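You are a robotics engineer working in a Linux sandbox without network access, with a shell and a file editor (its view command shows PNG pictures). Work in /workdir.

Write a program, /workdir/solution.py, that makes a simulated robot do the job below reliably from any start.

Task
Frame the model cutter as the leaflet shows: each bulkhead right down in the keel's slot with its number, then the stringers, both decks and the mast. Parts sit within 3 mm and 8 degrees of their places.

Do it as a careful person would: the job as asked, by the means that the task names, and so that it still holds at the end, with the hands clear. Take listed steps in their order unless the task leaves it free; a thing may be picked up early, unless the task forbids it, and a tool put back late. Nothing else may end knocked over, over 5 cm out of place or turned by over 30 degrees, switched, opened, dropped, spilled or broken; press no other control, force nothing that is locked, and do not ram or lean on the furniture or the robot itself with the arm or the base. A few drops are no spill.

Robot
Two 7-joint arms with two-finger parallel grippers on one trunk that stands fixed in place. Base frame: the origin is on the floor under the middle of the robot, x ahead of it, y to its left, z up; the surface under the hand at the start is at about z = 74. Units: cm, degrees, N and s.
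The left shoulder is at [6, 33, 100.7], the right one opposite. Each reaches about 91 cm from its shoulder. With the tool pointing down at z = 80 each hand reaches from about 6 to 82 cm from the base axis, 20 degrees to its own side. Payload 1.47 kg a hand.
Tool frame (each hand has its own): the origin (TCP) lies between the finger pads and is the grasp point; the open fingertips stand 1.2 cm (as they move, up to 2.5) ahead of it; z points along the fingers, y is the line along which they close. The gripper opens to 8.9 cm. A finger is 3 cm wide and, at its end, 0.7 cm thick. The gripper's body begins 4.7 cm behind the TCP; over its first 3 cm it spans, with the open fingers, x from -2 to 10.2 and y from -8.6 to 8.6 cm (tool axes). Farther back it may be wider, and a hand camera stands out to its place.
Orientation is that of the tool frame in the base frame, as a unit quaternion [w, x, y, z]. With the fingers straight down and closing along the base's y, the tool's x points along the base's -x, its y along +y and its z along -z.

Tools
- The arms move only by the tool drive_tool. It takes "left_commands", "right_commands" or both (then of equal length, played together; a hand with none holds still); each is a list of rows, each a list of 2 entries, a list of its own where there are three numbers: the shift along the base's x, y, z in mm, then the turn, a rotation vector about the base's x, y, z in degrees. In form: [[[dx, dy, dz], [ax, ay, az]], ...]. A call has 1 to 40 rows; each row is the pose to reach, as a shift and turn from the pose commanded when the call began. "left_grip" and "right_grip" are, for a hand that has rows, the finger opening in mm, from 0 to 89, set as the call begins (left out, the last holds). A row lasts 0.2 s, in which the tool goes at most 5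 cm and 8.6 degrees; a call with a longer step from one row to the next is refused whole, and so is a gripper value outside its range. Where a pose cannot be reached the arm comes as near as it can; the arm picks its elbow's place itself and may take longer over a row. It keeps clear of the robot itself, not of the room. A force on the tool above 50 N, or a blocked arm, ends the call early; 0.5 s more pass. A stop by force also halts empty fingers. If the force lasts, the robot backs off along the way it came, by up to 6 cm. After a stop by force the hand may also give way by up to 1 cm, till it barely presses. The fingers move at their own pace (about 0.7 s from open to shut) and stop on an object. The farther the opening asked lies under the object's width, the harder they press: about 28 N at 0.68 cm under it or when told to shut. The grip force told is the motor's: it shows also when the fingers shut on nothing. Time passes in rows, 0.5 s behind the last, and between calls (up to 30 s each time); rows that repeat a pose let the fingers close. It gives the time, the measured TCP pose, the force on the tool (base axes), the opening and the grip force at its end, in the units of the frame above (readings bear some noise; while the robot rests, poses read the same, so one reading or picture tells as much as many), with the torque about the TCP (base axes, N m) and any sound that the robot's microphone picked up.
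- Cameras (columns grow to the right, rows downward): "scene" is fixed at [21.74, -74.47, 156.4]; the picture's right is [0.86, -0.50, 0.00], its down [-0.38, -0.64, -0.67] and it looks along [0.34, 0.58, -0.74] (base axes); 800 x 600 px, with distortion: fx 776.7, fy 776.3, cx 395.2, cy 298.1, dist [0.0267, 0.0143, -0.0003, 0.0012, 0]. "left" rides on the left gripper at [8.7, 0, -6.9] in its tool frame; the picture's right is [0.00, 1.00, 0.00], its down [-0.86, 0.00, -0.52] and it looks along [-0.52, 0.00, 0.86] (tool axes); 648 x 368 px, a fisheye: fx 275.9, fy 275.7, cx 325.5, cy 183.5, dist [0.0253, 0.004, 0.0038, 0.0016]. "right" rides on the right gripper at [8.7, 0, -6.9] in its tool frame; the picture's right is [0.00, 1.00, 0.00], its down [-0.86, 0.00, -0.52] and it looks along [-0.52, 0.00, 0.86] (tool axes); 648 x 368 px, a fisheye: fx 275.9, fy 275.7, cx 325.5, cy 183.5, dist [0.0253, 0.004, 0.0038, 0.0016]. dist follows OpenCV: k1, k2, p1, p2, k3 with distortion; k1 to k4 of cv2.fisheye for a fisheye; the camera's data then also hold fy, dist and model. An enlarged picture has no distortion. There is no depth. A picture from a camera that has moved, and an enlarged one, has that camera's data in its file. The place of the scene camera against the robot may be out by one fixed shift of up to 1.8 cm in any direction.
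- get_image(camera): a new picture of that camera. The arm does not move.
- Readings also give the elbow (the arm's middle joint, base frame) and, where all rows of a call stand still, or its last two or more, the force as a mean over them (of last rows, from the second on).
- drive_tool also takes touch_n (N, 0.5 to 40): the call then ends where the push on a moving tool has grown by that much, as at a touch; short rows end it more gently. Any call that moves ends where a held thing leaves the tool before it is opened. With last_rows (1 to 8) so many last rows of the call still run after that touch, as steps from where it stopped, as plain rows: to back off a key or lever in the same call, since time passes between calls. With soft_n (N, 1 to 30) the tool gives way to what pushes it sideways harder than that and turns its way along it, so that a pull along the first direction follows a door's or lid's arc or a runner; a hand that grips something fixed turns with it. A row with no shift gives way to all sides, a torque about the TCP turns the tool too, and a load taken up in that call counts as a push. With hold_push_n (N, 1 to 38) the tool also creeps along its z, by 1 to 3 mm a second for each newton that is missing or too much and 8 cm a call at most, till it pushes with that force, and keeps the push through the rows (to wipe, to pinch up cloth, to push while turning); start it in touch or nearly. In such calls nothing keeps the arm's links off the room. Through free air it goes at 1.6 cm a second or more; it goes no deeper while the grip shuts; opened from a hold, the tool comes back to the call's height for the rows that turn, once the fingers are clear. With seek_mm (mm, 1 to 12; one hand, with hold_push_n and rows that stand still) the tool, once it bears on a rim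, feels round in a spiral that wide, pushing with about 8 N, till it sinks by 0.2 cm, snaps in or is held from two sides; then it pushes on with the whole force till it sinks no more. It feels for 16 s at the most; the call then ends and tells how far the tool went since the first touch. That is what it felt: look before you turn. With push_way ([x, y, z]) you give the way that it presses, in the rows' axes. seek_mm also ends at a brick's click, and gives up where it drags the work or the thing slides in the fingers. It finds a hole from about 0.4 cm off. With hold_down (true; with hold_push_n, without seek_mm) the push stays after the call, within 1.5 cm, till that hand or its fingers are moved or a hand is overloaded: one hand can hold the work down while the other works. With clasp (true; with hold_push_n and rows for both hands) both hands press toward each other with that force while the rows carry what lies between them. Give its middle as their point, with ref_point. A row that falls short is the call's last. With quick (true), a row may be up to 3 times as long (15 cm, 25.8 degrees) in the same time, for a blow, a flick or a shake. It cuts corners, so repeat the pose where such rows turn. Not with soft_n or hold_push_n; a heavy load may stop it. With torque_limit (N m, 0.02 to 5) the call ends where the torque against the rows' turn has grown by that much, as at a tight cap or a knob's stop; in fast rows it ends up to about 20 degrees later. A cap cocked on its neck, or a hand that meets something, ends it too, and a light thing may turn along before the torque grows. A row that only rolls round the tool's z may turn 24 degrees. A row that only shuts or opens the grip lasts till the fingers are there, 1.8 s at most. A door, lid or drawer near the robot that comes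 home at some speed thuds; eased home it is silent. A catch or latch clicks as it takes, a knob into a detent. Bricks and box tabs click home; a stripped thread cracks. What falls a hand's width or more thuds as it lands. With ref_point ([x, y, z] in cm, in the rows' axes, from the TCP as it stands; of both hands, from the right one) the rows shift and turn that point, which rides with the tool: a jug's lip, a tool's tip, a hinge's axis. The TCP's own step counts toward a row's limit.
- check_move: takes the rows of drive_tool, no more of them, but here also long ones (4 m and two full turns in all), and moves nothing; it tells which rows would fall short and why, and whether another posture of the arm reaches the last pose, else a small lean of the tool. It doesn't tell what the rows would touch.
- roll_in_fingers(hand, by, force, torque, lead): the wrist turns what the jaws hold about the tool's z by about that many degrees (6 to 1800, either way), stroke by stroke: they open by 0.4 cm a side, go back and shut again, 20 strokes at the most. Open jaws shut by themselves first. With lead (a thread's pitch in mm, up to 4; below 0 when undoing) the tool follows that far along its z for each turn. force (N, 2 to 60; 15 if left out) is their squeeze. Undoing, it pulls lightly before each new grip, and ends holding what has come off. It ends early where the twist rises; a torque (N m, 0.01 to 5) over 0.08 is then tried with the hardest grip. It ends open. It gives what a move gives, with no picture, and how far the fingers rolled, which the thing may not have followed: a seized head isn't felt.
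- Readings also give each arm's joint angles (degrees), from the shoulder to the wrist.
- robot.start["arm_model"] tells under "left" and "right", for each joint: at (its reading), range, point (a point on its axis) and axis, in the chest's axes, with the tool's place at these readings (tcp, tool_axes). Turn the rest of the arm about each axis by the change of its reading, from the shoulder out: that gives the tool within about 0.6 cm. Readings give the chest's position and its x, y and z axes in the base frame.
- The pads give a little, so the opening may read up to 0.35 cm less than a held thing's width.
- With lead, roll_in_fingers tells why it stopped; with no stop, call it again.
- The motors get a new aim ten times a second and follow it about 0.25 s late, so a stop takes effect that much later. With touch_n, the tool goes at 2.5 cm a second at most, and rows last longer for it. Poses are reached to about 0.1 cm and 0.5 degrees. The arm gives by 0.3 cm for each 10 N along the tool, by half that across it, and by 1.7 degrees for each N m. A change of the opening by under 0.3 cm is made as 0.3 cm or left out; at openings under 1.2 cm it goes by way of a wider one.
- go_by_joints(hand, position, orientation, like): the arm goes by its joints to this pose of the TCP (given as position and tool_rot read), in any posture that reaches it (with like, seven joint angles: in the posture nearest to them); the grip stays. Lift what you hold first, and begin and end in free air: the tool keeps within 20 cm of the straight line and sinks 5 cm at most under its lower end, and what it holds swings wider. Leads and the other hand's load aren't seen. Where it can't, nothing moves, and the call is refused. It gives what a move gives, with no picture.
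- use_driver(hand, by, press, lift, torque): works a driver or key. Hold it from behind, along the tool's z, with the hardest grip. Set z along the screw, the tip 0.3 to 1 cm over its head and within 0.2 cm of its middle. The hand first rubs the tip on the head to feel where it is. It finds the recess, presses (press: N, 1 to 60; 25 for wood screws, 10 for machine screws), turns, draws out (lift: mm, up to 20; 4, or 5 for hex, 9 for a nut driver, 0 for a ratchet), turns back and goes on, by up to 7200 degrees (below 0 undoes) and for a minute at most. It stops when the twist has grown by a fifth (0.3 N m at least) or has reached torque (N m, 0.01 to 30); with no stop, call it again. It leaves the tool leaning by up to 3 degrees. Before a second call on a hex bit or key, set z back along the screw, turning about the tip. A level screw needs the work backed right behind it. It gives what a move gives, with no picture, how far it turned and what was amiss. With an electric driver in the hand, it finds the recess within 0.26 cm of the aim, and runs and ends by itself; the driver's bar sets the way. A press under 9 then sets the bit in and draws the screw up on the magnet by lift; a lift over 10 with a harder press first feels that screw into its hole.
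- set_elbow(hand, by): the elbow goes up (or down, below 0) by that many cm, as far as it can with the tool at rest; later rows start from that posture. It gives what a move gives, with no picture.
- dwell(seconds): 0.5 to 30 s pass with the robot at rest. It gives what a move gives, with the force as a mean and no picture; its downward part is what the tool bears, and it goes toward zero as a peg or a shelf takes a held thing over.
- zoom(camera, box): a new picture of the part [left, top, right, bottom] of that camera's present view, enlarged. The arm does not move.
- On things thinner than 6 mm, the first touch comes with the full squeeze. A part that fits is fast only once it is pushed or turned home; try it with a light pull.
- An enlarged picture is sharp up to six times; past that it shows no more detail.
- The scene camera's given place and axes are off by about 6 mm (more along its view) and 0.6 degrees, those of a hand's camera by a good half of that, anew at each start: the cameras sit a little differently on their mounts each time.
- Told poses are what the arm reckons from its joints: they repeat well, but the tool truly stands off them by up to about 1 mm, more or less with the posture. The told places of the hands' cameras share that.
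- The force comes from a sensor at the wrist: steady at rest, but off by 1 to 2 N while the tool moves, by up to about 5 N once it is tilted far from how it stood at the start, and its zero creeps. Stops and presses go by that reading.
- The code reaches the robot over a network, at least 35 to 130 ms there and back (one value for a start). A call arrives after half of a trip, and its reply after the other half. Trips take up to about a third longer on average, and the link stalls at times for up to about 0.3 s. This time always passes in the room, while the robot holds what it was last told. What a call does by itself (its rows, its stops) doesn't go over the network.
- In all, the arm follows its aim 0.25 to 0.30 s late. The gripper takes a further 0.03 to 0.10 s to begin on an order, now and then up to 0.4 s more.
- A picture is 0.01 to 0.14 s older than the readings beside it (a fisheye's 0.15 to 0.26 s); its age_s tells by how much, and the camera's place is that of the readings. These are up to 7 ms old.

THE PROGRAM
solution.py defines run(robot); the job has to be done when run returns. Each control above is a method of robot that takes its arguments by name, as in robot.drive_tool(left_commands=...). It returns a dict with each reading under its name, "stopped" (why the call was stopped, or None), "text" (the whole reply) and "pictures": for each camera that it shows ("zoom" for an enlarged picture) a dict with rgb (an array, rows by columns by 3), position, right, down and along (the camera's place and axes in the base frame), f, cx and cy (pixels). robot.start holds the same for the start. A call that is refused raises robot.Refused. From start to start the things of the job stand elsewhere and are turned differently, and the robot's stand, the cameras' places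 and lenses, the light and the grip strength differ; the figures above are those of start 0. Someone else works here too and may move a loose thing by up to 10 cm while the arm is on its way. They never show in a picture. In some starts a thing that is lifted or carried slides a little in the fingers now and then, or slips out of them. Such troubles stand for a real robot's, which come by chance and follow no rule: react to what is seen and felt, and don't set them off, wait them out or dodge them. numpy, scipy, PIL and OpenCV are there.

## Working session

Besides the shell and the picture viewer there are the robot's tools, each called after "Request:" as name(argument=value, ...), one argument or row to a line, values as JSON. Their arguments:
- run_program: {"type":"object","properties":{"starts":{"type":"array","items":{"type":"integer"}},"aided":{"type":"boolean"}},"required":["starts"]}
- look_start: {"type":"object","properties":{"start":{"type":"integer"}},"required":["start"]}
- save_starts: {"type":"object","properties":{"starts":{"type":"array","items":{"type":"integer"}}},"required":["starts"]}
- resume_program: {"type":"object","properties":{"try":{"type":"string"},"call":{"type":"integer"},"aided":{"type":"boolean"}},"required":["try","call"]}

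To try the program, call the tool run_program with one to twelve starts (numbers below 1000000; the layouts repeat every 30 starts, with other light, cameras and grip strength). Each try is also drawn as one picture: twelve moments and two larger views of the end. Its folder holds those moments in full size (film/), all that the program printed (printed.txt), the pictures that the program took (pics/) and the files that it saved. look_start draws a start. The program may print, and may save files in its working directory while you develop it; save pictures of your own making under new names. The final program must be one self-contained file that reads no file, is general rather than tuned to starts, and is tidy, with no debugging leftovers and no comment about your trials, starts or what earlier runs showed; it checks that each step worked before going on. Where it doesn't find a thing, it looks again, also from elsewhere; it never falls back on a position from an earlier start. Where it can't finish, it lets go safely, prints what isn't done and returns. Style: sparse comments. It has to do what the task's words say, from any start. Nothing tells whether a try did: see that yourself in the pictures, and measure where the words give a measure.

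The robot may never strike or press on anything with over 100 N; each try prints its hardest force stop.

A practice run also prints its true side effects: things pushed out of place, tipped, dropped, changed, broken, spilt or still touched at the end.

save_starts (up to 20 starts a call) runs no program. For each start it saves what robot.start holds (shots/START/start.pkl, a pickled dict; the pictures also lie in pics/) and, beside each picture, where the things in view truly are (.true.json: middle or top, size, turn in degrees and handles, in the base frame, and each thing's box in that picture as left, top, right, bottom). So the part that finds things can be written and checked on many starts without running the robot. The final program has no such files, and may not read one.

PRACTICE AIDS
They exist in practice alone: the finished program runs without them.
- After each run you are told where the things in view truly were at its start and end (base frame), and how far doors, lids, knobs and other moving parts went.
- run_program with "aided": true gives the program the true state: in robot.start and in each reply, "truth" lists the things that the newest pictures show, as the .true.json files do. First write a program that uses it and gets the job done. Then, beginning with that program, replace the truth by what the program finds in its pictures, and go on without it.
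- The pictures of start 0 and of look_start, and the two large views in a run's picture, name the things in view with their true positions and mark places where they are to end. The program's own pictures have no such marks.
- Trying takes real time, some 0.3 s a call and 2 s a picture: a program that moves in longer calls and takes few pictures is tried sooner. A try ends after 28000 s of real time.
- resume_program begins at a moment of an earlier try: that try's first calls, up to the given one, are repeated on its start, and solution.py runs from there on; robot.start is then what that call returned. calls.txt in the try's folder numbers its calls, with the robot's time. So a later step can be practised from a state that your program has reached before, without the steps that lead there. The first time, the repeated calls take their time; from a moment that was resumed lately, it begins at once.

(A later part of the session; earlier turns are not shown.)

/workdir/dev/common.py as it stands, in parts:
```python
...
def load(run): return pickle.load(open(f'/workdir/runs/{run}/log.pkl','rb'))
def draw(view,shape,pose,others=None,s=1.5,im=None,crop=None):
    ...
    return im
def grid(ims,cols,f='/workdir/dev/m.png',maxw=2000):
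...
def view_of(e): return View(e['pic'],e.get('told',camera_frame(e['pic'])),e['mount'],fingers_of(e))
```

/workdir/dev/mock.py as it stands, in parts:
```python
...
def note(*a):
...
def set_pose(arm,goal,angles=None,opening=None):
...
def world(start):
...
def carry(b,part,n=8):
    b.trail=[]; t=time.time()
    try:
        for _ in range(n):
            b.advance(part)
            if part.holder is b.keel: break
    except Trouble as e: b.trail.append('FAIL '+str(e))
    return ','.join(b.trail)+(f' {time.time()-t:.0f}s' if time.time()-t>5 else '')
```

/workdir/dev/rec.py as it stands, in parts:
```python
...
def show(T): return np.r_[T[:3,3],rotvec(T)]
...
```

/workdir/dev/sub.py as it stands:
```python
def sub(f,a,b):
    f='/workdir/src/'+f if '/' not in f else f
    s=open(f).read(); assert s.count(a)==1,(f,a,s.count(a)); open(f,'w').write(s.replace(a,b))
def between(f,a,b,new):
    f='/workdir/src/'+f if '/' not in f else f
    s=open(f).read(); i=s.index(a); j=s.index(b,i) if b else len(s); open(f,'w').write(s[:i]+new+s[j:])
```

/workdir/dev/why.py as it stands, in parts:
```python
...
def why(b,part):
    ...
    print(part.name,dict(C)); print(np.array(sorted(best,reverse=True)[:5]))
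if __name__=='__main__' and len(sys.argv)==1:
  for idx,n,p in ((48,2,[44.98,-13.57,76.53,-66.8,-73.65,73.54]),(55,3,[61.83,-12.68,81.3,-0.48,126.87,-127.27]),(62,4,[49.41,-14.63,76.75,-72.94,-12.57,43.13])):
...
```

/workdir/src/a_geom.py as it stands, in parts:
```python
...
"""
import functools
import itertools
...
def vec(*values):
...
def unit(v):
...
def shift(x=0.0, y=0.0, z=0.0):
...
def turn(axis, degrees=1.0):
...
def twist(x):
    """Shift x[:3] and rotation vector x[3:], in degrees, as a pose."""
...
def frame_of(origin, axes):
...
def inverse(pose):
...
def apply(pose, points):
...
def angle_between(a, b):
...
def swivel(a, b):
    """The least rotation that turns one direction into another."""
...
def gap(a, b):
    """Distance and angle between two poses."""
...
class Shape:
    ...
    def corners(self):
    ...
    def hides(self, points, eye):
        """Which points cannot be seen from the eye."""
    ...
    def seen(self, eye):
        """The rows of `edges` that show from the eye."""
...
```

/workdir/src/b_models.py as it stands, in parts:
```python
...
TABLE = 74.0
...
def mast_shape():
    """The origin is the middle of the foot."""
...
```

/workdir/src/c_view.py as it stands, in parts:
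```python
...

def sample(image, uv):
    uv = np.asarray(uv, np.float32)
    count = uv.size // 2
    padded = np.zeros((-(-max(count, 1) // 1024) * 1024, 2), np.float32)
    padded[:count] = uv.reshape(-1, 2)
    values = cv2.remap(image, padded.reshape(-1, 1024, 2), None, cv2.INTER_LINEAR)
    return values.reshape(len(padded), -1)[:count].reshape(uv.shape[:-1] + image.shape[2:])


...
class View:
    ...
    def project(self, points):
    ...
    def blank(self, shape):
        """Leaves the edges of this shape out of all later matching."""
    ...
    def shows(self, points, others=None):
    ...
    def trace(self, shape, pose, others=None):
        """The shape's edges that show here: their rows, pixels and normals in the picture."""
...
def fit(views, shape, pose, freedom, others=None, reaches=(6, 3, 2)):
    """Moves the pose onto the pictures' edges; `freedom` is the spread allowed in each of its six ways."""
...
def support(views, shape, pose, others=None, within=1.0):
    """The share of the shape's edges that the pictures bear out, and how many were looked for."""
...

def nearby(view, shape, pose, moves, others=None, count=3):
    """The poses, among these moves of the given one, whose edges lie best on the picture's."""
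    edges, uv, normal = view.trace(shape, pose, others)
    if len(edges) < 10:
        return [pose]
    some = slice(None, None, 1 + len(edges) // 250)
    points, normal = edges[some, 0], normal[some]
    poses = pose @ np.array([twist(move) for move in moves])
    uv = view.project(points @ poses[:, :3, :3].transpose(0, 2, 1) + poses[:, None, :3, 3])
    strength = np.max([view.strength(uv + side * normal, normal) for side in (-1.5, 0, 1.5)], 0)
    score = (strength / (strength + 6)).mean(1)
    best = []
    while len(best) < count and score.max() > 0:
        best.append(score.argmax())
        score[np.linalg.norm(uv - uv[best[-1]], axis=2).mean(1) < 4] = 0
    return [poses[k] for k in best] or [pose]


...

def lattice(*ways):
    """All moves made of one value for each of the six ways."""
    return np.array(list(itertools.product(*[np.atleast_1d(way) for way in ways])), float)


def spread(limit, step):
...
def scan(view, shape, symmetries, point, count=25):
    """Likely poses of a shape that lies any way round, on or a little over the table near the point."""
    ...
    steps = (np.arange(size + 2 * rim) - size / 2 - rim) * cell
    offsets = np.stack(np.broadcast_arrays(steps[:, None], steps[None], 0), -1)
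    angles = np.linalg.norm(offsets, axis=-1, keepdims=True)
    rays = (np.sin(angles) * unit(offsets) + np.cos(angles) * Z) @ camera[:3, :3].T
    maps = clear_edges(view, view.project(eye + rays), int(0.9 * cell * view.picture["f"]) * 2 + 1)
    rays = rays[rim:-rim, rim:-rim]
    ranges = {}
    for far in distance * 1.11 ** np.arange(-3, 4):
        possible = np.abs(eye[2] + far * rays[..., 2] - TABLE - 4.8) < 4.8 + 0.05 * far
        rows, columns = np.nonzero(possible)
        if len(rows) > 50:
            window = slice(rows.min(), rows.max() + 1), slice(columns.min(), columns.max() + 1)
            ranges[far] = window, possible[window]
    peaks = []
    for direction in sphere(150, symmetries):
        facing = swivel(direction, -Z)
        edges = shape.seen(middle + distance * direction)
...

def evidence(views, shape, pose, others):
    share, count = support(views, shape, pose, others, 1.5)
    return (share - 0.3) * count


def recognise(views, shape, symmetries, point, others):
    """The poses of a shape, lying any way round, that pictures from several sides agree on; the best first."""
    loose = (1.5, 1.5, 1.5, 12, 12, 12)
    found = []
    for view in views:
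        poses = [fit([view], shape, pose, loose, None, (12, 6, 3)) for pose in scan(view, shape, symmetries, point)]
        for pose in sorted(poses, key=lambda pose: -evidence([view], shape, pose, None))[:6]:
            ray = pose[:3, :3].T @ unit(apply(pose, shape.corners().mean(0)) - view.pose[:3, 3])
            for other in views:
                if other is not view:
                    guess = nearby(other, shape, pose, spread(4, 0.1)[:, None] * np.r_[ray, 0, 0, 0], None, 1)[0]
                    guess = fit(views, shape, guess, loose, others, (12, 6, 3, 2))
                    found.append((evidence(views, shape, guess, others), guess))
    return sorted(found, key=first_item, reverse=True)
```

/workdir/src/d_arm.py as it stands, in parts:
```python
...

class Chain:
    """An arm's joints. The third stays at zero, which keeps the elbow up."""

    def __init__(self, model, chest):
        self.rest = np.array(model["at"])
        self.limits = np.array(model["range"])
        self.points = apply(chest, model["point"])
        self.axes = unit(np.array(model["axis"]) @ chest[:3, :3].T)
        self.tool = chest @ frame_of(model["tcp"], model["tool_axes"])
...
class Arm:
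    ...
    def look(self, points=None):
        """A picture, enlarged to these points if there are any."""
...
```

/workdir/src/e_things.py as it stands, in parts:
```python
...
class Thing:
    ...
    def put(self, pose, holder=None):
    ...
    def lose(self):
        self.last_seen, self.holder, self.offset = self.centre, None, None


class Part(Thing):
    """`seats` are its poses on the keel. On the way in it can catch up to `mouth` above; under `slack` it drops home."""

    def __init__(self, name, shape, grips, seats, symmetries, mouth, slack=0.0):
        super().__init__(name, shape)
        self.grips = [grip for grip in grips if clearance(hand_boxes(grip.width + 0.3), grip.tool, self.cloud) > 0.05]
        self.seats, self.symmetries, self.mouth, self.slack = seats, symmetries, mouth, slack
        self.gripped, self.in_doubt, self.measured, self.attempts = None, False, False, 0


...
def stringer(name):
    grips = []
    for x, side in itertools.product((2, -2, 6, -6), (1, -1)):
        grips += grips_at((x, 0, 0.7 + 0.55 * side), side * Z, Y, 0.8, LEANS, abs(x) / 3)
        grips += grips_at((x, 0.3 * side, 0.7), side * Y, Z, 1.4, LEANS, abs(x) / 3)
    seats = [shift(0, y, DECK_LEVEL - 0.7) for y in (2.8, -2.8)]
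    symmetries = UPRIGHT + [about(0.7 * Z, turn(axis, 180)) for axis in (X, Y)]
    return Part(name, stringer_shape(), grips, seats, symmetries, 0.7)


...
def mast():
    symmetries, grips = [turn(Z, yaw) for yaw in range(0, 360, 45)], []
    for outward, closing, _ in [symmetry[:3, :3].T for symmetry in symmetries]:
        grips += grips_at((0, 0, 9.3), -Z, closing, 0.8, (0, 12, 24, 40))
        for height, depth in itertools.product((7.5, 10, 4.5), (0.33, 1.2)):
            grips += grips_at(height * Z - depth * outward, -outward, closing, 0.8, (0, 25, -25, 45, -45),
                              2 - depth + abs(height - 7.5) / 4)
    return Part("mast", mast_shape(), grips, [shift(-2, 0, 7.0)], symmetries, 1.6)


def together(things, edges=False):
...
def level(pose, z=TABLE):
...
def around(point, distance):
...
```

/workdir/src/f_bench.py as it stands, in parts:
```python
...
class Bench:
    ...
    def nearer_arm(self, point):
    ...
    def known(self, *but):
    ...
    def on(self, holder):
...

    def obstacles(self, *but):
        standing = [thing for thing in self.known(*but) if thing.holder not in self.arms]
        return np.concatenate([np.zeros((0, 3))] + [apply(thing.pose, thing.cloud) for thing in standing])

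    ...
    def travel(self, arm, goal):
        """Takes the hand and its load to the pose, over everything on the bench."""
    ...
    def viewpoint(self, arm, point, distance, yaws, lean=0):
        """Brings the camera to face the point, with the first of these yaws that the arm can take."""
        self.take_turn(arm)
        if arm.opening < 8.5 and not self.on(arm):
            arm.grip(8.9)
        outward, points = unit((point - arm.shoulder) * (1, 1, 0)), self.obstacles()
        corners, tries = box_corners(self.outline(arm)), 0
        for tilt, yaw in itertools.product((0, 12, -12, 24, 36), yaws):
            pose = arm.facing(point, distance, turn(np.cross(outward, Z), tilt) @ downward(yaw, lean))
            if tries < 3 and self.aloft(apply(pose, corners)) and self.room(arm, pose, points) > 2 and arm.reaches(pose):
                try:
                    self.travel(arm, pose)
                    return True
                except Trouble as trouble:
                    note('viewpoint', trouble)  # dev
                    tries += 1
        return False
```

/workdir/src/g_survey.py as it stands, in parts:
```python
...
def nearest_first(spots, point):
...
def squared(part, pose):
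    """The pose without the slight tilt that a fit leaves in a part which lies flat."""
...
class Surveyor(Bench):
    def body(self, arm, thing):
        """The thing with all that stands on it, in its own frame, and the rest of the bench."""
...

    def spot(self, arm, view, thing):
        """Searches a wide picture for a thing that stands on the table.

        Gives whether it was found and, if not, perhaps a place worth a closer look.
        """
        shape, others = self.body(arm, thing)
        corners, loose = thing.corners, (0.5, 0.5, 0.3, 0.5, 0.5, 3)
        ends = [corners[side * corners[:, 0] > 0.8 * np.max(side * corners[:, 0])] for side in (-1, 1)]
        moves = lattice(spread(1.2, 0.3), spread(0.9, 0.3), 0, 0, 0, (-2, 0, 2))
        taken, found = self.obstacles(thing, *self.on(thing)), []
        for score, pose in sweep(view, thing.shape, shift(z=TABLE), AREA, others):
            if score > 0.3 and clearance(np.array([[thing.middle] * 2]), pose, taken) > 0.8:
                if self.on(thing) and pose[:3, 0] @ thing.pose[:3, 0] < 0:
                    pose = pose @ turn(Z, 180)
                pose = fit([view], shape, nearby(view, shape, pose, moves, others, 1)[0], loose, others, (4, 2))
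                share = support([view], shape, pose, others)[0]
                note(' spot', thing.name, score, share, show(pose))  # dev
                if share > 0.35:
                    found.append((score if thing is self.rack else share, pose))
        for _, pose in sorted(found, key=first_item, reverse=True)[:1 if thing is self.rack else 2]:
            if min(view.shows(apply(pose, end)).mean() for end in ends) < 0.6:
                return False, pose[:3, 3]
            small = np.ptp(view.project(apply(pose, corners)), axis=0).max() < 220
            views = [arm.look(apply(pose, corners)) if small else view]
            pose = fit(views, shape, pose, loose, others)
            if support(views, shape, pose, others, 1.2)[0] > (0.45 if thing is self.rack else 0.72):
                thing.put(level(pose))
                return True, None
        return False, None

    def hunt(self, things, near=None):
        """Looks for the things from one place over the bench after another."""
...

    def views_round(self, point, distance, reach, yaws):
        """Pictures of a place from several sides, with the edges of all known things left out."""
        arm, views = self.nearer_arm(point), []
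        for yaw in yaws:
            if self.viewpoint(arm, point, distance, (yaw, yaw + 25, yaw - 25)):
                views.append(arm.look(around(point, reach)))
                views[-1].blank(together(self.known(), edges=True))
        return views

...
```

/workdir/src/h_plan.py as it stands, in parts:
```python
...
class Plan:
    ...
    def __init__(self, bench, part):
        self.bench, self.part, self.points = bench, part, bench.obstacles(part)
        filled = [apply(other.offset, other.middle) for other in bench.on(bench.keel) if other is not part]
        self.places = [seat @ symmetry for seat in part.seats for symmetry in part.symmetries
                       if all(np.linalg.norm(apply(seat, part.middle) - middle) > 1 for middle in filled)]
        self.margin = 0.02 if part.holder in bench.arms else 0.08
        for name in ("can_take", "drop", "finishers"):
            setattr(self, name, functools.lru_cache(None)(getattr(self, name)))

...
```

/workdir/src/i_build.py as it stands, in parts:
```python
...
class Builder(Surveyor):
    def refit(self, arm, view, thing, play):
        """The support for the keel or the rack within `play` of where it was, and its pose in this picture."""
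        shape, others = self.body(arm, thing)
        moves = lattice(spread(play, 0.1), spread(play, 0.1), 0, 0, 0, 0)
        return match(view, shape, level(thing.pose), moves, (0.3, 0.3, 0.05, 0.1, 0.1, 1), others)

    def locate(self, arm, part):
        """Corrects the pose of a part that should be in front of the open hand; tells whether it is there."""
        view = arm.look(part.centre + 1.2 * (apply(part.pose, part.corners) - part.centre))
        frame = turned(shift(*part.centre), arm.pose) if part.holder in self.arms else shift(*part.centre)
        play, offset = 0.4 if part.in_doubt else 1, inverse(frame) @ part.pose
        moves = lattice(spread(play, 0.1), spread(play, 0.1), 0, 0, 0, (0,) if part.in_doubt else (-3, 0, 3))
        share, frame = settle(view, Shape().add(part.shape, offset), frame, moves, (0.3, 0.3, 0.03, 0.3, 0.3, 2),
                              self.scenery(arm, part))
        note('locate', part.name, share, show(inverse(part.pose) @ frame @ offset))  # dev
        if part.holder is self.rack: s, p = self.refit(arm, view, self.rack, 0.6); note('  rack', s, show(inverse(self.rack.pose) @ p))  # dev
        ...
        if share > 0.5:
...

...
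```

```bash
cd /workdir && grep -E "push" runs/01[5-9]*/notes.txt runs/020*/notes.txt | grep -v "push \[0 0\]" | cut -c6-140 | head -40; echo; grep -h -B7 -A3 "push \[0.15 0\]" runs/020_start1/notes.txt | cut -c1-170 | head -40
```

```text
015_start4/notes.txt:[25] 1 pushed 122.5 0.48 (array([ 0.  ,  0.06, -0.05]), 0, [4.8, 0.5, 5.6])
015_start4/notes.txt:[32] 2 pushed 167.6 0.48 (array([0.05, 0.06, 0.12]), 0, [7.2, 0.5, 6.7])
015_start4/notes.txt:[39] 3 pushed 213.7 0.48 (array([0.04, 0.07, 0.06]), 0, [9.0, 0.5, 6.4])
015_start7/notes.txt:[27] 1 pushed 108.0 0.48 (array([-0.04, -0.01,  0.03]), 0, [4.8, 0.5, 5.6])
015_start7/notes.txt:[34] 2 pushed 152.0 0.48 (array([ 0.01, -0.01,  0.09]), 0, [7.2, 0.5, 6.7])
015_start7/notes.txt:[41] 3 pushed 196.8 0.48 (array([-0.05, -0.02,  0.01]), 0, [9.0, 0.5, 6.4])
016_start4/notes.txt:[32] 1 pushed 137.6 0.48 None
016_start4/notes.txt:[39] 2 pushed 180.7 0.48 None
016_start4/notes.txt:[46] 3 pushed 223.6 0.48 None
016_start4/notes.txt:[53] 4 pushed 259.8 0.48 None
016_start4/notes.txt:[64] 6 pushed 321.6 0.48 None
016_start4/notes.txt:[71] 7 pushed 359.8 0.48 None
016_start4/notes.txt:[78] 8 pushed 397.8 0.48 None
016_start4/notes.txt:[85] 9 pushed 436.7 0.48 None
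016_start7/notes.txt:[27] 1 pushed 110.7 0.48 None
016_start7/notes.txt:[34] 2 pushed 154.9 0.48 None
016_start7/notes.txt:[41] 3 pushed 199.7 0.48 None
016_start7/notes.txt:[48] 4 pushed 235.9 0.48 None
016_start7/notes.txt:[55] 5 pushed 272.4 0.48 None
016_start7/notes.txt:[62] 6 pushed 310.6 0.48 None
016_start7/notes.txt:[69] 7 pushed 349.1 0.48 None
016_start7/notes.txt:[76] 8 pushed 386.5 0.48 None
016_start7/notes.txt:[83] 9 pushed 424.6 0.48 None
020_start1/notes.txt:[55 493]   push [0.15 0] 1.35 [-0.15 -0.02 1.84 -0.02 -0.57 0.11] [-0.5 -0.5 -0.1] True
020_start1/notes.txt:[55 497]   push [0 0.15] 1.35 [-0.03 -0.01 1.82 0.05 0.12 -0] [0.5 -1 0] True
020_start1/notes.txt:[55 501]   push [-0.15 0] 1.35 [0.01 -0.04 1.83 -0.08 0.46 0] [1.1 -0.1 0.5] True
020_start1/notes.txt:[55 504]   push [-0 -0.15] 1.35 [-0.07 0.04 1.84 -0.28 -0.01 -0] [0.6 1.3 0.4] True
020_start1/notes.txt:[55 508]   push [0.28 0] 1.35 [-0.17 -0.02 1.85 0.1 -0.79 0.11] [-2.4 0.4 0.5] True
020_start1/notes.txt:[55 511]   push [0.14 0.24] 1.35 [-0.15 -0.02 1.84 0.06 0.01 -0.23] [-1.9 -1.4 -1.6] True
020_start1/notes.txt:[55 515]   push [-0.14 0.24] 1.35 [-0.04 -0.13 1.84 0.13 0.82 0] [-2.2 -5.3 4.5] False
020_start1/notes.txt:[55 518]   push [-0.28 0] 1.35 [0.13 -0.13 1.83 -0.42 0.44 0.34] [4.1 -0.6 3.1] False
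020_start1/notes.txt:[55 522]   push [-0.14 -0.24] 1.35 [0.2 -0.05 1.85 -0.16 -0.12 0.23] [0.3 0.3 -0.3] True
020_start1/notes.txt:[55 525]   push [0.14 -0.24] 1.35 [-0.01 -0.01 1.94 -0.14 -0.57 0.11] [-0.6 0.8 -0.3] True
020_start1/notes.txt:[235 2037]   push [0.15 0] 0.00 [0.03 0.19 1.31 0.01 -0.06 -0.07] [0.3 0.5 0.6] True
020_start1/notes.txt:[235 2040]   push [0 0.15] 0.00 [-0.2 0.01 1.34 0 0.11 -0.07] [0.2 0.3 0.7] True
020_start1/notes.txt:[235 2043]   push [-0.15 0] 0.00 [0.08 -0.16 1.31 0 0.11 -0.15] [0.3 0.3 2] True
020_start1/notes.txt:[235 2046]   push [-0 -0.15] 0.00 [0.06 -0.05 1.31 0.01 -0.05 0.34] [0.2 0.5 1.3] True
020_start1/notes.txt:[235 2049]   push [0.28 0] 0.00 [0.03 0.33 1.32 0.01 -0.06 -0.15] [-0.1 0.2 1] True
020_start1/notes.txt:[235 2052]   push [0.14 0.24] 0.00 [-0.27 0.09 1.31 0.01 -0.06 -0.15] [0.1 0.2 0.8] True
020_start1/notes.txt:[235 2055]   push [-0.14 0.24] 0.00 [-0.19 -0.1 1.31 0.01 -0.05 0.34] [0.2 0.4 0.5] True

[51 465]   keel 0.96 [-0 0.02 0 0.01 0.01 0.02]
[53 470] measure bulkhead 6 0.96 0.98 [0.04 -0.02 -0.01 -0.01 -0.05 0.32] (0.75 163) (0.89 360) [0.01 0.02 0 -0.27 0.11 0.2]
[54 479] held bulkhead 6 0.81 [0 0 -0 0 0.06 0.04]
[54 479]   keel 0.96 [0.01 0.01 -0.01 -0 -0.01 -0.03]
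[55 482] held bulkhead 6 0.84 [-0.01 0 -0 0.01 0.03 0.05]
[55 482]   keel 0.95 [-0 0.03 0.03 0.02 -0.03 0]
[55 490]   push [0 0] 1.35 [-0.08 -0 1.82 -0.04 -0.22 0.11] [0.4 0.3 0.7] True
[55 493]   push [0.15 0] 1.35 [-0.15 -0.02 1.84 -0.02 -0.57 0.11] [-0.5 -0.5 -0.1] True
[55 497]   push [0 0.15] 1.35 [-0.03 -0.01 1.82 0.05 0.12 -0] [0.5 -1 0] True
[55 501]   push [-0.15 0] 1.35 [0.01 -0.04 1.83 -0.08 0.46 0] [1.1 -0.1 0.5] True
[55 504]   push [-0 -0.15] 1.35 [-0.07 0.04 1.84 -0.28 -0.01 -0] [0.6 1.3 0.4] True
--
[231 2014] viewpoint the left arm did not get to its goal
[233 2017] measure second stringer 0.89 0.78 [0.04 0.04 0.01 0.01 -0.02 0.35] (0.82 67) (0.90 175) [-0 0.01 0.01 0.48 -0.02 0.19]
[234 2027] held second stringer 0.80 [-0.15 0 -0.02 -0 0.03 -0.01]
[234 2027]   keel 0.90 [0.01 0 0.01 -0.01 0 0.02]
[235 2031] held second stringer 0.74 [-0 0 -0 -0 0.05 -0.01]
[235 2031]   keel 0.93 [-0.01 -0.03 -0.01 -0 0 -0.01]
[235 2034]   push [0 0] 0.00 [0.01 -0.04 1.3 0 0.11 -0.07] [0.1 0.5 1] True
[235 2037]   push [0.15 0] 0.00 [0.03 0.19 1.31 0.01 -0.06 -0.07] [0.3 0.5 0.6] True
[235 2040]   push [0 0.15] 0.00 [-0.2 0.01 1.34 0 0.11 -0.07] [0.2 0.3 0.7] True
[235 2043]   push [-0.15 0] 0.00 [0.08 -0.16 1.31 0 0.11 -0.15] [0.3 0.3 2] True
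[235 2046]   push [-0 -0.15] 0.00 [0.06 -0.05 1.31 0.01 -0.05 0.34] [0.2 0.5 1.3] True
--
[235 2073] viewpoint the left arm did not get to its goal
[237 2077] measure second stringer 0.91 0.79 [0.05 0.06 0.01 0.01 -0.01 0.34] (0.78 67) (0.88 175) [0.01 0 -0.01 0.38 -0.06 0.02]
[238 2086] held second stringer 0.79 [0.2 0.01 -0.09 0.02 -0.14 0.03]
[238 2086]   keel 0.94 [0 -0 -0.01 -0.01 0.01 0.01]
[239 2090] held second stringer 0.84 [-0 0 -0 -0 0.04 0.05]
[239 2090]   keel 0.91 [0.04 0.01 0 -0 -0 0.02]
[239 2093]   push [0 0] 0.00 [-0.02 0.03 1.34 -0.25 -0.01 0.4] [0.4 0.4 1.2] True
[239 2096]   push [0.15 0] 0.00 [0.02 0.12 1.32 0.15 0.09 -0.01] [0.2 0.6 1.4] True
[239 2099]   push [0 0.15] 0.00 [-0.19 0.02 1.3 0.15 0.09 -0.01] [0.4 -0.1 1.4] True
[239 2102]   push [-0.15 0] 0.00 [0.02 -0.1 1.33 -0.17 0.07 -0.01] [0.2 0.5 0.9] True
[239 2105]   push [-0 -0.15] 0.00 [0.21 -0.08 1.32 -0.17 0.07 -0.01] [0.2 0.9 1.3] True
--
[239 2132] viewpoint the left arm did not get to its goal
[241 2135] measure second stringer 0.92 0.80 [0.04 0.07 0.01 0.01 -0.02 0.33] (0.79 67) (0.89 175) [-0 -0.01 -0 0.38 0 0.06]
[242 2145] held second stringer 0.82 [-0.1 -0 -0.09 0 -0.13 -0.07]
[242 2145]   keel 0.91 [-0.02 0.02 0.01 -0.01 0 0.01]
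```

```bash
cd /workdir && cat > dev/p1.py <<'E'
exec(open('/workdir/dev/sub.py').read())
between('c_view.py','def nearby(','def lattice(','''def nearby(views, shape, pose, moves, others=None, count=3):
    """The poses, among these moves of the given one, whose edges lie best on the pictures'."""
    poses, places, strengths = pose @ np.array([twist(move) for move in moves]), [], []
    for view in views:
        edges, _, normal = view.trace(shape, pose, others)
        some = slice(None, None, 1 + len(edges) // 250)
        points, normal = edges[some, 0], normal[some]
        uv = view.project(points @ poses[:, :3, :3].transpose(0, 2, 1) + poses[:, None, :3, 3])
        places.append(uv)
        strengths.append(np.max([view.strength(uv + side * normal, normal) for side in (-1.5, 0, 1.5)], 0))
    uv, strength = np.concatenate(places, 1), np.concatenate(strengths, 1)
    score, best = (strength / (strength + 6)).sum(1), []
    while len(best) < count and score.max() > 3:
        best.append(score.argmax())
        score[np.linalg.norm(uv - uv[best[-1]], axis=2).mean(1) < 4] = 0
    return [poses[k] for k in best] or [pose]


def match(views, shape, pose, moves, freedom, others=None, count=3, reaches=(6, 3, 2)):
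    """The best fit that begins at one of these moves of the pose: its support and the pose."""
    guesses = nearby(views, shape, pose, moves, others, count)
    poses = [fit(views, shape, guess, freedom, others, reaches) for guess in guesses]
    return max(((support(views, shape, pose, others)[0], pose) for pose in poses), key=first_item)


def settle(views, shape, pose, moves, freedom, others=None, reaches=(6, 3, 2)):
    """Like `match`, but it leaves the given pose only for a clearly better one."""
    still = match(views, shape, pose, np.zeros((1, 6)), freedom, others, 1, reaches)
    moved = match(views, shape, pose, moves, freedom, others, 4, reaches)
    return moved if moved[0] > still[0] + 0.06 else still


''')
import re
for f in ('g_survey.py','i_build.py'):
    s=open('/workdir/src/'+f).read()
    s=re.sub(r'\b(nearby|match|settle)\((view|side),',r'\1([\2],',s); open('/workdir/src/'+f,'w').write(s)
between('c_view.py','def evidence(',None,'''def evidence(views, shape, pose, others):
    share, count = support(views, shape, pose, others, 1.5)
    return (share - 0.3) * count


def plate_poses(views, shape, symmetries, point, others):
    """Poses of a plate, lying any way round, that pictures from several sides may agree on."""
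    for view in views:
        poses = [fit([view], shape, pose, LOOSE, None, (12, 6, 3)) for pose in scan(view, shape, symmetries, point)]
        for pose in sorted(poses, key=lambda pose: -evidence([view], shape, pose, None))[:6]:
            ray = pose[:3, :3].T @ unit(apply(pose, shape.corners().mean(0)) - view.pose[:3, 3])
            for other in views:
                if other is not view:
                    guess = nearby([other], shape, pose, spread(4, 0.1)[:, None] * np.r_[ray, 0, 0, 0], None, 1)[0]
                    yield fit(views, shape, guess, LOOSE, others, (12, 6, 3, 2))


def warmth(rgb):
    """Over WOOD for all the wooden things; under it for the mat, for paper and for paint."""
    return np.log((rgb[..., 0] + 3) / (rgb[..., 2] + 3))


class Strips:
    """How clearly a wooden strip runs along each line of an enlarged picture, by the line's angle and offset."""

    def __init__(self, view, halves):
        self.view, self.centre, self.reach = view, (len(view.rgb) - 1) / 2 * (1 + 1j), len(view.rgb)
        tensor = (view.du ** 2 - view.dv ** 2 + 2j * view.du * view.dv).sum(2) / view.grain ** 2
        v, u = np.nonzero((np.abs(tensor) > 9) & (cv2.dilate(warmth(view.rgb), np.ones((5, 5), np.uint8)) > WOOD))
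        points, sizes = u + 1j * v - self.centre, np.abs(tensor[v, u])
        votes = np.zeros((720, 2 * self.reach), np.float32)
        for k, spin in enumerate(np.exp(-1j * np.radians(np.arange(720) / 2))):
            near = (tensor[v, u] * spin ** 2).real > 0.96 * sizes
            offsets = np.round((points[near] * spin).real).astype(int) + self.reach
            votes[k] = np.bincount(offsets, sizes[near] / (sizes[near] + 25), 2 * self.reach)
        votes = cv2.dilate(votes, np.ones((5, 1), np.uint8))
        self.score = np.max([np.roll(votes, half, 1) * np.roll(votes, -half, 1) for half in halves], 0) ** 0.5

    def along(self, starts, ends):
        """The scores of the lines through these pairs of points in space."""
        a, b = (self.view.project(points) @ (1, 1j) - self.centre for points in (starts, ends))
        angle = np.angle(1j * (b - a)) % (2 * np.pi)
        return sample(self.score, np.stack([(a * np.exp(-1j * angle)).real + self.reach, 2 * np.degrees(angle)], -1))

    def best(self, count):
        """The clearest strips, each as two rays from the camera."""
        peaks = np.argwhere((self.score == cv2.dilate(self.score, np.ones((9, 9), np.uint8)))[:360])
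        lens = self.view.picture
        for angle, offset in peaks[np.argsort(-self.score[tuple(peaks.T)])[:count]]:
            ends = self.centre + (offset - self.reach + 1j * vec(-150, 150)) * np.exp(1j * np.radians(angle / 2))
            yield np.c_[ends.real - lens["cx"], ends.imag - lens["cy"], [lens["f"]] * 2] @ self.view.pose[:3, :3].T


def rod_poses(views, shape, axis, point, others):
    """Poses of a rod, lying any way round, that pictures from several sides may agree on."""
    strips, lines, middle = [], [], shape.corners().mean(0)
    for view in views:
        scale = view.picture["f"] / np.linalg.norm(point - view.pose[:3, 3])
        strips.append(Strips(view, range(int(0.3 * scale), int(1.0 * scale))))
    for own in strips:
        eye, heights = own.view.pose[:3, 3], TABLE + np.arange(-3, 15, 0.15)
        for rays in own.best(12):
            starts, ends = np.broadcast_arrays(*[(eye + np.outer((heights - eye[2]) / ray[2], ray)).reshape(form)
                                                 for ray, form in zip(rays, ((-1, 1, 3), (1, -1, 3)))])
            score = np.sum([np.sqrt(strip.along(starts, ends)) for strip in strips], 0)
            best = np.unravel_index(score.argmax(), score.shape)
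            lines.append((score[best], starts[best], unit(ends[best] - starts[best])))
    tried = []
    for _, start, way in sorted(lines, key=first_item, reverse=True):
        line = frame_of(start + (point - start) @ way * way, [way, unit(np.cross(Z, way)), unit(Z - way[2] * way)])
        if len(tried) < 10 and all(np.abs(apply(inverse(line), ends)[:, 1:]).max() > 0.4 for ends in tried):
            tried.append(apply(line, [-6 * X, 6 * X]))
            for spin in ((np.eye(4), turn(X, 90)) if shape.mahogany else (np.eye(4), turn(Z, 180))):
                lying = spin @ swivel(axis, X) @ shift(*-middle)
                pose = max((line @ shift(x) @ lying for x in spread(18, 1.5)),
                           key=lambda pose: evidence(views, shape, pose, None) + 0.3 * fullness(views, shape, pose))
                pose = fit(views, shape, pose, LOOSE, others, (8, 4))
                guess = nearby(views, shape, pose, spread(3, 0.05)[:, None] * np.r_[axis, 0, 0, 0], others, 1)[0]
                yield fit(views, shape, guess, LOOSE, others, (8, 4, 2))


def fullness(views, shape, pose):
    return 0
''')
sub('c_view.py','def sample(image, uv):','''LOOSE = (1.5, 1.5, 1.5, 12, 12, 12)
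WOOD = 0.68


def sample(image, uv):''')
E
python dev/p1.py && grep -n "recognised\|confirmed" runs/020_start{1,3,4}/notes.txt | cut -c6-130 | awk 'NR%6==1' | head -50
```

```text
020_start1/notes.txt:91:[46 404] recognised bulkhead 6 (0.93 930) [39.94 -4 81.21 0.14 -0.16 -90.33]
020_start1/notes.txt:188:[102 945] recognised first stringer (0.65 315) [55.36 -12.81 76.35 107.1 -31.81 -97.9]
020_start1/notes.txt:194:[120 1091] recognised first stringer (0.52 624) [33.72 -17.67 79.29 54.86 54.36 77.28]
020_start1/notes.txt:200:[138 1222] recognised first stringer (0.58 446) [33.8 -4.34 82.08 64.49 62.26 73.53]
020_start1/notes.txt:206:[156 1348] recognised first stringer (0.48 571) [57.5 12.45 78.16 0.36 101.62 148.41]
020_start1/notes.txt:213:[171 1470] recognised first stringer (0.48 562) [59.78 23.57 72.8 -1.19 21.01 -178.59]
020_start1/notes.txt:220:[189 1632] recognised first stringer (0.54 460) [69.42 29.01 82.66 77 -74.11 -66.12]
020_start1/notes.txt:227:[204 1758] recognised first stringer (0.50 403) [67.19 27.93 80.55 90.86 -84.5 -57.3]
020_start1/notes.txt:233:[222 1906] recognised first stringer (0.55 440) [33.77 27.87 82.39 62.86 63.06 73.16]
020_start1/notes.txt:346:[263 2422] recognised second stringer (0.96 542) [53.97 -46.05 73.99 0.01 0.04 -0.52]
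020_start1/notes.txt:554:[330 3299] recognised first stringer (0.51 484) [68.25 29.07 78.67 88.4 -78.26 -61.89]
020_start1/notes.txt:560:[348 3432] recognised first stringer (0.43 592) [58.15 13.82 78.44 110.65 -0.25 -0.18]
020_start1/notes.txt:567:[363 3566] confirmed (0.28 562) [67.84 28.87 79.83 87.97 -80.37 -60.67]
020_start1/notes.txt:573:[381 3698] recognised first stringer (0.52 450) [33.75 27.45 82.41 62.65 62.86 73.31]
020_start1/notes.txt:580:[396 3820] recognised first stringer (0.41 600) [58.52 23.29 73.57 10.49 -0.78 -0.15]
020_start1/notes.txt:586:[414 3975] recognised first stringer (0.65 249) [60.75 25.45 70.56 38.59 -26.04 -4.35]
020_start1/notes.txt:594:[429 4092] recognised second stringer (0.98 552) [54.02 -46.15 74.02 0.19 1.96 179.53]
020_start1/notes.txt:885:[519 5268] recognised second stringer (0.96 562) [65.94 16.08 74.04 0.11 -0.02 44.87]
020_start1/notes.txt:897:[541 5462] recognised first stringer (0.72 426) [68.56 16.84 75.09 90.96 -91.86 -52.27]
020_start1/notes.txt:1078:[607 6334] recognised first stringer (0.99 562) [65.99 16.06 74.02 0.26 -0.55 -135.06]
020_start1/notes.txt:1171:[649 6866] recognised second stringer (0.66 253) [60.77 25.45 70.54 38.33 -26.12 -4.33]
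020_start1/notes.txt:1178:[664 7027] confirmed (0.18 578) [68.07 32.2 82.1 56.49 56.39 77]
020_start1/notes.txt:1184:[679 7172] confirmed (0.67 254) [60.74 25.42 70.55 38.35 -25.9 -4.34]
020_start1/notes.txt:1192:[697 7329] recognised second stringer (0.59 376) [56.48 14.57 73.66 0.24 -157.57 -86.88]
020_start1/notes.txt:1198:[715 7487] recognised second stringer (0.51 554) [35.42 31.73 76.42 89.82 89.95 53.25]
020_start1/notes.txt:1314:[766 8124] recognised second stringer (0.55 491) [67.8 28.66 79.51 86.45 -80.59 -60.53]
020_start1/notes.txt:1320:[784 8289] confirmed (0.25 601) [55.56 13.95 78.72 108.53 4.97 -3]
020_start1/notes.txt:1327:[799 8430] confirmed (0.28 562) [67.83 28.77 79.79 88.74 -80.01 -60.86]
020_start1/notes.txt:1333:[817 8582] recognised second stringer (0.52 553) [35.41 31.7 76.42 89.95 90.09 53.15]
020_start1/notes.txt:1340:[832 8718] recognised second stringer (0.46 562) [59.76 23.54 72.85 -1.64 20.35 -178.62]
020_start1/notes.txt:1347:[850 8879] confirmed (0.23 600) [57.57 12.6 78.3 -3.44 -103.01 -143.18]
020_start1/notes.txt:1353:[865 9003] confirmed (0.62 274) [60.76 25.4 70.48 35.95 -25.52 -4.61]
020_start3/notes.txt:238:[128 1057] confirmed (0.52 171) [83.19 -26.5 79.48 123.95 -107.78 6.11]
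020_start3/notes.txt:248:[143 1173] confirmed (0.18 163) [83.97 -23.85 82.29 127.75 -100.68 10.22]
020_start3/notes.txt:254:[161 1292] recognised mast (0.79 169) [69.12 -0.68 73.74 46.26 -80.84 -46.23]
020_start3/notes.txt:268:[183 1445] recognised mast (0.87 132) [69.42 19.77 72.6 -43.61 -70.34 86.43]
020_start3/notes.txt:276:[201 1592] recognised mast (0.68 220) [64.22 -0.61 74.14 -50.03 -80.76 49.82]
020_start3/notes.txt:288:[222 1744] recognised mast (0.80 181) [69.13 -0.66 73.74 45.83 -80.24 -46.34]
020_start3/notes.txt:297:[240 1874] recognised mast (0.80 254) [69.07 18.17 74.06 -57.94 -75.61 58.72]
020_start3/notes.txt:309:[261 2038] recognised mast (0.74 166) [54.2 -0.65 74.12 21.94 89.24 22.04]
020_start4/notes.txt:75:[42 334] recognised bulkhead 4 (0.81 832) [35.72 -26.71 81.17 -0.28 0.12 -86.64]
020_start4/notes.txt:177:[97 869] recognised first stringer (0.55 349) [68.27 -21.36 81.46 48.84 -49.09 -79.62]
020_start4/notes.txt:183:[115 1019] confirmed (0.32 562) [56.78 -47.71 74.33 0.21 -156.44 -88.86]
020_start4/notes.txt:190:[133 1150] confirmed (0.29 491) [64.38 -2.38 79.14 69.05 -69.03 -69.26]
020_start4/notes.txt:197:[150 1272] confirmed (0.25 444) [65.67 -12.5 79.51 60.78 -59.51 -75.65]
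020_start4/notes.txt:203:[168 1411] confirmed (0.56 392) [64.79 -3.19 75.84 61.12 -61.08 -73.97]
020_start4/notes.txt:210:[186 1558] confirmed (0.14 591) [62.66 -1.34 83.58 61.27 68.26 71.4]
020_start4/notes.txt:227:[206 1742] confirmed (0.50 626) [72.91 -29.67 73.92 3.79 7.28 91.67]
020_start4/notes.txt:239:[225 1904] confirmed (0.50 636) [76.5 -29.48 80.82 35.21 37.09 86.93]
020_start4/notes.txt:249:[244 2056] confirmed (0.51 636) [76.5 -29.47 80.79 34.62 36.65 86.99]
```

```bash
cd /workdir && cat > dev/p2.py <<'E'
exec(open('/workdir/dev/sub.py').read())
sub('c_view.py'," + 0.3 * fullness(views, shape, pose))",")")
between('c_view.py','\n\ndef fullness',None,'')
sub('c_view.py','- TABLE - 4.8) < 4.8 + 0.05','- TABLE - 5.3) < 5.3 + 0.05')
between('g_survey.py','    def views_round(',None,'''    def views_round(self, part, point):
        """Pictures of a place from three sides, with the edges of all other things left out."""
        arm, views = self.nearer_arm(point), []
        for yaw in (180, 60, -60):
            if self.viewpoint(arm, point, 30, (yaw, yaw + 25, yaw - 25)):
                views.append(arm.look(around(point, 13)))
        if len(views) < 2:
            return []
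        for stand in (self.keel, self.rack):
            (share, pose), (shape, others) = self.refit(arm, views, stand, 0.4), self.body(arm, stand)
            note('  stand', stand.name, share, support(views, shape, pose, others)[1])  # dev
            if share > 0.6 and stand is self.keel:
                stand.put(pose)
            elif share < 0.35 and support(views, shape, pose, others)[1] > 400:
                self.hunt([stand], stand.centre)
        for view in views:
            view.blank(together(self.known(part), edges=True))
        return views

    def credence(self, part, pose, views, others):
        """How well the pictures bear out the part at this pose; zero if it cannot lie there or is not of that colour."""
        points = apply(pose, part.cloud)
        height = points[:, 2].min() - TABLE
        propped = height > 0 and cKDTree(self.obstacles(part)).query(points)[0].min() < 0.6
        if not (abs(height) < 0.35 or propped) or others.hides(points, points + 0.001).mean() > 0.3:
            return 0
        shown = np.concatenate([view.shows(points, others) for view in views])
        tones = np.concatenate([warmth(sample(view.rgb, view.project(points))) for view in views])
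        painted = np.tile(part.painted, len(views))
        wood, paint = tones[shown & ~painted], tones[shown & painted]
        if len(wood) < 20 or np.mean(wood > WOOD) < 0.6 or len(paint) > 20 and np.median(wood) < np.median(paint) + 0.15:
            return 0
        share, count = support(views, part.shape, pose, others, 1.5)
        return share * min(1, 2 * shown.mean()) ** 0.5

    def identify(self, part, views, point, guesses):
        """The part's pose in these pictures, or None."""
        others, moves = together(self.known(part)), lattice(*[spread(0.6, 0.15)] * 3, 0, 0, 0)
        near = (settle(views, part.shape, guess, moves, (0.3, 0.3, 0.3, 4, 4, 4), others, (10, 5, 3, 2))[1]
                for guess in guesses if np.linalg.norm(apply(guess, part.middle) - point) < 20)
        anywhere = (plate_poses(views, part.shape, part.symmetries, point, others) if part.axis is None
                    else rod_poses(views, part.shape, part.axis, point, others))
        best = 0, None
        for poses, enough in ((near, 0.72), (anywhere, 0.55)):
            best = max([best] + [(self.credence(part, pose, views, others), pose) for pose in poses], key=first_item)
            note('  identify', part.name, enough, best[0], best[1] is not None and show(best[1]))  # dev
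            if best[0] > enough:
                return best[1]
        return None

    def examine(self, part, point, guesses):
        """Looks for the part round a point, and again from close by if it lies off the middle."""
        for _ in range(3):
            views = self.views_round(part, point)
            pose = self.identify(part, views, point, guesses) if views else None
            if pose is None:
                break
            if np.linalg.norm(apply(pose, part.middle) - point) < 4:
                part.put(squared(part, pose))
                part.in_doubt = True
                for place in self.places(part):
                    if part.fits(self.keel.pose @ place, pose):
                        part.put(self.keel.pose @ place, self.keel)
                return True
            point, guesses = apply(pose, part.middle), [pose]
        return False

    def search(self, part):
        """Finds a part that may lie any way round, beginning where it was last seen."""
        if part.offset is not None and self.examine(part, part.centre, [part.pose]):
            return
        part.lose()
        guesses = [self.keel.pose @ seat for seat in part.seats] + [part.rested]
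        for spot in nearest_first(list(itertools.product(np.arange(30, 80, 15), np.arange(-48, 20, 16))), part.last_seen):
            if self.examine(part, vec(*spot, TABLE + 3), guesses):
                return
        raise Lost(f"cannot find the {part.name}")
''')
sub('g_survey.py','''    def spot(self''','''    def refit(self, arm, views, stand, play):
        """The support for the keel or the rack within `play` of where it was, and its pose in these pictures."""
        shape, others = self.body(arm, stand)
        moves = lattice(spread(play, 0.1), spread(play, 0.1), 0, 0, 0, 0)
        return match(views, shape, level(stand.pose), moves, (0.3, 0.3, 0.05, 0.1, 0.1, 1), others)

    def spot(self''')
between('i_build.py','    def refit(','    def locate(','')
import re
s=open('/workdir/src/i_build.py').read()
s=re.sub(r'self\.refit\((\w+), (\w+),',r'self.refit(\1, [\2],',s); open('/workdir/src/i_build.py','w').write(s)
sub('d_arm.py','class Chain:','''class Lost(Trouble):
    """A part does not show anywhere on the bench."""


class Chain:''')
sub('e_things.py','''        self.last_seen, self.holder, self.offset = self.centre, None, None
''','''        if self.offset is not None:
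            self.last_seen, self.holder, self.offset = self.centre, None, None
''')
sub('e_things.py','''mouth, slack=0.0):''','''mouth, slack=0.0, axis=None):''')
sub('e_things.py','''        self.seats, self.symmetries, self.mouth, self.slack = seats, symmetries, mouth, slack
        self.gripped, self.in_doubt, self.measured, self.attempts = None, False, False, 0
''','''        self.seats, self.symmetries, self.mouth, self.slack, self.axis = seats, symmetries, mouth, slack, axis
        self.painted = np.zeros(len(self.cloud), bool)
        self.rested = self.gripped = None
        self.in_doubt, self.measured, self.attempts = False, False, 0

    def fits(self, place, pose):
        """Whether the part, at this pose, is as good as in that place."""
        angle = gap(place, pose)[1] if len(self.symmetries) <= 4 else angle_between(place[:3, 2], pose[:3, 2])
        return np.linalg.norm(apply(place, self.middle) - apply(pose, self.middle)) < 0.25 and angle < 4
''')
sub('e_things.py','seats, symmetries, 0.7)','seats, symmetries, 0.7, axis=X)')
sub('e_things.py','''    return Part("mast", mast_shape(), grips, [shift(-2, 0, 7.0)], symmetries, 1.6)
''','''    part = Part("mast", mast_shape(), grips, [shift(-2, 0, 7.0)], symmetries, 1.6, axis=Z)
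    part.painted = part.cloud[:, 2] > 12.6
    return part
''')
sub('f_bench.py','''    def obstacles(self''','''    def places(self, part):
        """The poses on the keel that are open to the part."""
        filled = [apply(other.offset, other.middle) for other in self.on(self.keel) if other is not part]
        return [seat @ symmetry for seat in part.seats for symmetry in part.symmetries
                if all(np.linalg.norm(apply(seat, part.middle) - middle) > 1 for middle in filled)]

    def obstacles(self''')
between('h_plan.py','        self.bench, self.part, self.points =','        self.margin =','''        self.bench, self.part, self.points, self.places = bench, part, bench.obstacles(part), bench.places(part)
''')
sub('f_bench.py','''                try:
                    self.travel(arm, pose)
                    return True
                except Trouble as trouble:
                    note('viewpoint', trouble)  # dev
                    tries += 1
''','''                tries += 1
                with contextlib.suppress(Trouble):
                    self.travel(arm, pose)
                if np.all(gap(arm.pose, pose) < vec(5, 12)):
                    return True
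''')
sub('a_geom.py','import functools','import contextlib\nimport functools')
E
python dev/p2.py && cat > dev/ids.py <<'E'
exec(open('/workdir/dev/why.py').read().split("if __name__")[0])
def groups(run):
    L=load(run); G=[]
    for i,e in enumerate(L):
        if e['tag']=='views_round':
            if G and G[-1][-1]==i-1 and np.allclose(L[i-1]['points'],e['points']) and len(G[-1])<3: G[-1].append(i)
            else: G.append([i])
    return L,G
def setup(run,L,g,b=None):
    e=L[g[-1]]; b=b or world(int(run.split('start')[1])%30)
    hold={'keel':b.keel,'rack':b.rack,'left':b.left,'right':b.right,None:None}
    a=hold[e['hand']]; set_pose(a,e['tool'],opening=e['opening']); set_pose(b.other(a),e['other'][0],opening=e['other'][1])
    for t in [b.keel,b.rack]+b.parts:
        if t.name in e['world']: p,h=e['world'][t.name]; t.put(p,hold[h])
        else: t.holder=t.offset=None
    return b,a,[view_of(L[i]) for i in g],e['points'].mean(0)
if __name__=='__main__' and len(sys.argv)>1:
    run=sys.argv[1]; L,G=groups(run); lo,hi=map(int,sys.argv[3].split('-')); b=None; ims=[]
    for g in G:
        if not lo<=g[0]<=hi or len(g)<2: continue
        b,a,views,point=setup(run,L,g,b); part=[p for p in b.parts if sys.argv[2] in p.name][0]; part.holder=part.offset=None
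        t=time.time(); st=[]
        if 'stand' in sys.argv:
          for s in (b.keel,b.rack):
            sh,p=b.refit(a,views,s,.4); S,O=b.body(a,s); st.append(f'{sh:.2f}/{support(views,S,p,O)[1]}')
        for v in views: v.blank(together(b.known(part),edges=True))
        others=together(b.known(part))
        P=list(plate_poses(views,part.shape,part.symmetries,point,others) if part.axis is None else rod_poses(views,part.shape,part.axis,point,others))
        R=sorted([(b.credence(part,p,views,others),p) for p in P],key=first_item,reverse=True)
        c,p=R[0]; c2=[r[0] for r in R if np.linalg.norm(apply(r[1],part.middle)-apply(p,part.middle))>1.5]
        print(g[0],point.round(),f'{c:.2f} {max(c2,default=0):.2f}',np.round(support(views,part.shape,p,others,1.5),2),show(p@shift(*part.middle)).round(2),*st,f'{time.time()-t:.0f}s',flush=True)
        if c>.4 and len(ims)<12: ims+=[draw(v,part.shape,p,others,s=.8) for v in views]
    if ims: grid(ims,3)
E
(python dev/ids.py 020_start1 "first stringer" 94-135 stand > dev/o1.txt 2>&1 &  python dev/ids.py 020_start4 "first stringer" 77-115 stand > dev/o2.txt 2>&1; wait); cat dev/o1.txt dev/o2.txt
```

```text
94 [ 59. -15.  77.] 0.53 0.37 [  0.56 276.  ] [ 49.94 -26.52  79.07 -12.22  12.53 -89.57] 0.91/2343 0.97/1442 9s
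97 [ 50. -17.  77.] 0.00 0.00 [ 0.98 52.  ] [ 49.66 -14.26  74.14   0.03  -0.25  89.73] 0.97/1246 0.99/2998 10s
100 [ 58. -18.  77.] 0.30 0.26 [  0.49 165.  ] [ 49.16  -0.64  77.36  78.1  -78.23 -63.01] 0.91/2287 0.97/2183 7s
103 [ 55. -13.  76.] 0.48 0.00 [  0.57 190.  ] [60.49 -4.87 83.15 -0.2  -0.12 83.93] 0.78/1630 1.00/1916 7s
106 [58. -3. 77.] 0.42 0.00 [  0.52 180.  ] [ 49.52 -16.57  77.74  -3.31   0.62 -88.72] 0.93/2119 0.98/1567 8s
109 [59. 17. 73.] 0.23 0.23 [  0.29 201.  ] [ 74.83  20.3   74.61   0.42  -8.21 179.79] 0.99/101 0.00/0 8s
112 [ 73. -18.  77.] 0.00 0.00 [  0.63 236.  ] [ 78.85 -35.16  73.83  19.09 -17.58 -86.02] 0.87/1059 0.00/0 8s
115 [ 69. -23.  83.] 0.00 0.00 [  0.77 414.  ] [ 78.22 -24.14  75.17  -1.18  -1.09  92.7 ] 0.91/1376 0.96/418 9s
118 [ 43. -18.  77.] 0.50 0.23 [  0.5 559. ] [ 42.1  -22.43  76.98  62.34 -61.52 -74.23] 0.99/914 1.00/3523 9s
121 [ 34. -18.  80.] 0.66 0.53 [  0.94 147.  ] [ 44.29 -25.81  76.    -7.87  -3.58  89.52] 1.00/213 1.00/2059 8s
124 [ 58. -33.  77.] 0.39 0.20 [  0.42 179.  ] [ 49.4  -25.47  78.11  66.27 -66.35 -68.19] 0.93/1691 0.90/1522 6s
127 [ 69. -39.  77.] 0.35 0.00 [  0.43 260.  ] [ 63.2  -45.8   75.42   3.5   -0.65 -16.64] 0.91/582 0.97/29 7s
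130 [73. -3. 77.] 0.43 0.30 [  0.43 433.  ] [ 76.86 -12.37  74.66  66.98 -64.72 -68.53] 0.88/1121 0.00/0 9s
133 [77. -9. 74.] 0.00 0.00 [  0.49 524.  ] [ 77.96 -12.95  73.82 -19.58 -20.67  91.04] 1.00/246 0.00/0 6s
77 [ 62. -43.  77.] 0.78 0.28 [  0.78 536.  ] [  57.23  -41.9    74.63   -0.13    3.48 -178.  ] 0.92/837 0.95/38 9s
80 [ 57. -42.  75.] 0.41 0.25 [  0.41 342.  ] [ 70.04 -41.47  74.63  -1.38  -0.02   2.  ] 0.87/822 0.47/19 7s
90 [ 60. -16.  77.] 0.35 0.19 [  0.47 153.  ] [ 59.84  -2.89  82.53  59.97 -57.61 -73.7 ] 0.78/2139 0.98/209 7s
93 [72. -9. 74.] 0.44 0.32 [  0.44 198.  ] [70.63  0.91 75.42  3.16  3.55 92.24] 0.85/191 0.00/0 6s
95 [ 58. -18.  77.] 0.37 0.26 [  0.48 189.  ] [ 59.62  -7.4   84.42  -5.56   4.94 -87.42] 0.77/2287 0.97/482 6s
98 [ 68. -21.  82.] 0.06 0.06 [ 0.33 14.  ] [ 58.93  -3.61  83.72  -3.69   1.74 -86.79] 0.75/894 0.13/4 9s
101 [ 73. -18.  77.] 0.28 0.00 [  0.28 328.  ] [ 71.84 -33.66  74.3   75.58  79.22  64.99] 1.00/244 0.00/0 8s
104 [58. -3. 77.] 0.12 0.11 [  0.2 173. ] [ 66.29  14.95  75.39  82.42 -82.42 -59.46] 0.85/2054 0.94/287 9s
107 [68. -6. 82.] 0.30 0.00 [  0.3 290. ] [ 67.1  -22.01  74.21  68.65  69.41  68.74] 0.87/965 0.00/0 6s
110 [ 58. -33.  77.] 0.38 0.00 [  0.71 148.  ] [ 59.91 -16.49  83.21   1.44  -0.18 -87.3 ] 0.87/1607 0.93/297 5s
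113 [ 57. -47.  74.] 0.19 0.00 [  0.26 187.  ] [  39.2   -52.91   74.5     0.     -4.58 -179.78] 0.97/297 0.00/0 5s
```

```bash
cd /workdir && cat > dev/st.py <<'E'
a=sys_argv=__import__('sys').argv[:]; __import__('sys').argv=a[:1]
exec(open('/workdir/dev/ids.py').read())
ims=[]
for spec in sys_argv[1:]:
    run,name,i=spec.split(':'); L,G=groups(run); g=[g for g in G if g[0]==int(i)][0]
    b,a,views,point=setup(run,L,g); part=[p for p in b.parts if name in p.name][0]; part.holder=part.offset=None
    for v in views:
        v.blank(together(b.known(part),edges=True))
        sc=v.picture['f']/np.linalg.norm(point-v.pose[:3,3]); S=Strips(v,range(int(.3*sc),int(sc)))
        im=(255*(v.rgb/255)**.7).astype(np.uint8); im[v.blanked>0]//=2
        for k,r in enumerate(S.best(12)):
            uv=v.project(v.pose[:3,3]+r*.04); d=uv[1]-uv[0]
            cv2.line(im,tuple((uv[0]-d).astype(int)),tuple((uv[1]+d).astype(int)),(0,255,0) if k<4 else (255,255,0),1)
            cv2.putText(im,f'{k}:{S.along(*(v.pose[:3,3]+r*.04)[:,None])[0]:.0f}',tuple((uv[0]+d*k/12).astype(int)),0,.5,(255,255,255))
        ims.append(im)
grid(ims,3)
E
python dev/st.py 020_start1:first:94 020_start4:first:77
```

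```text
(no output)
```

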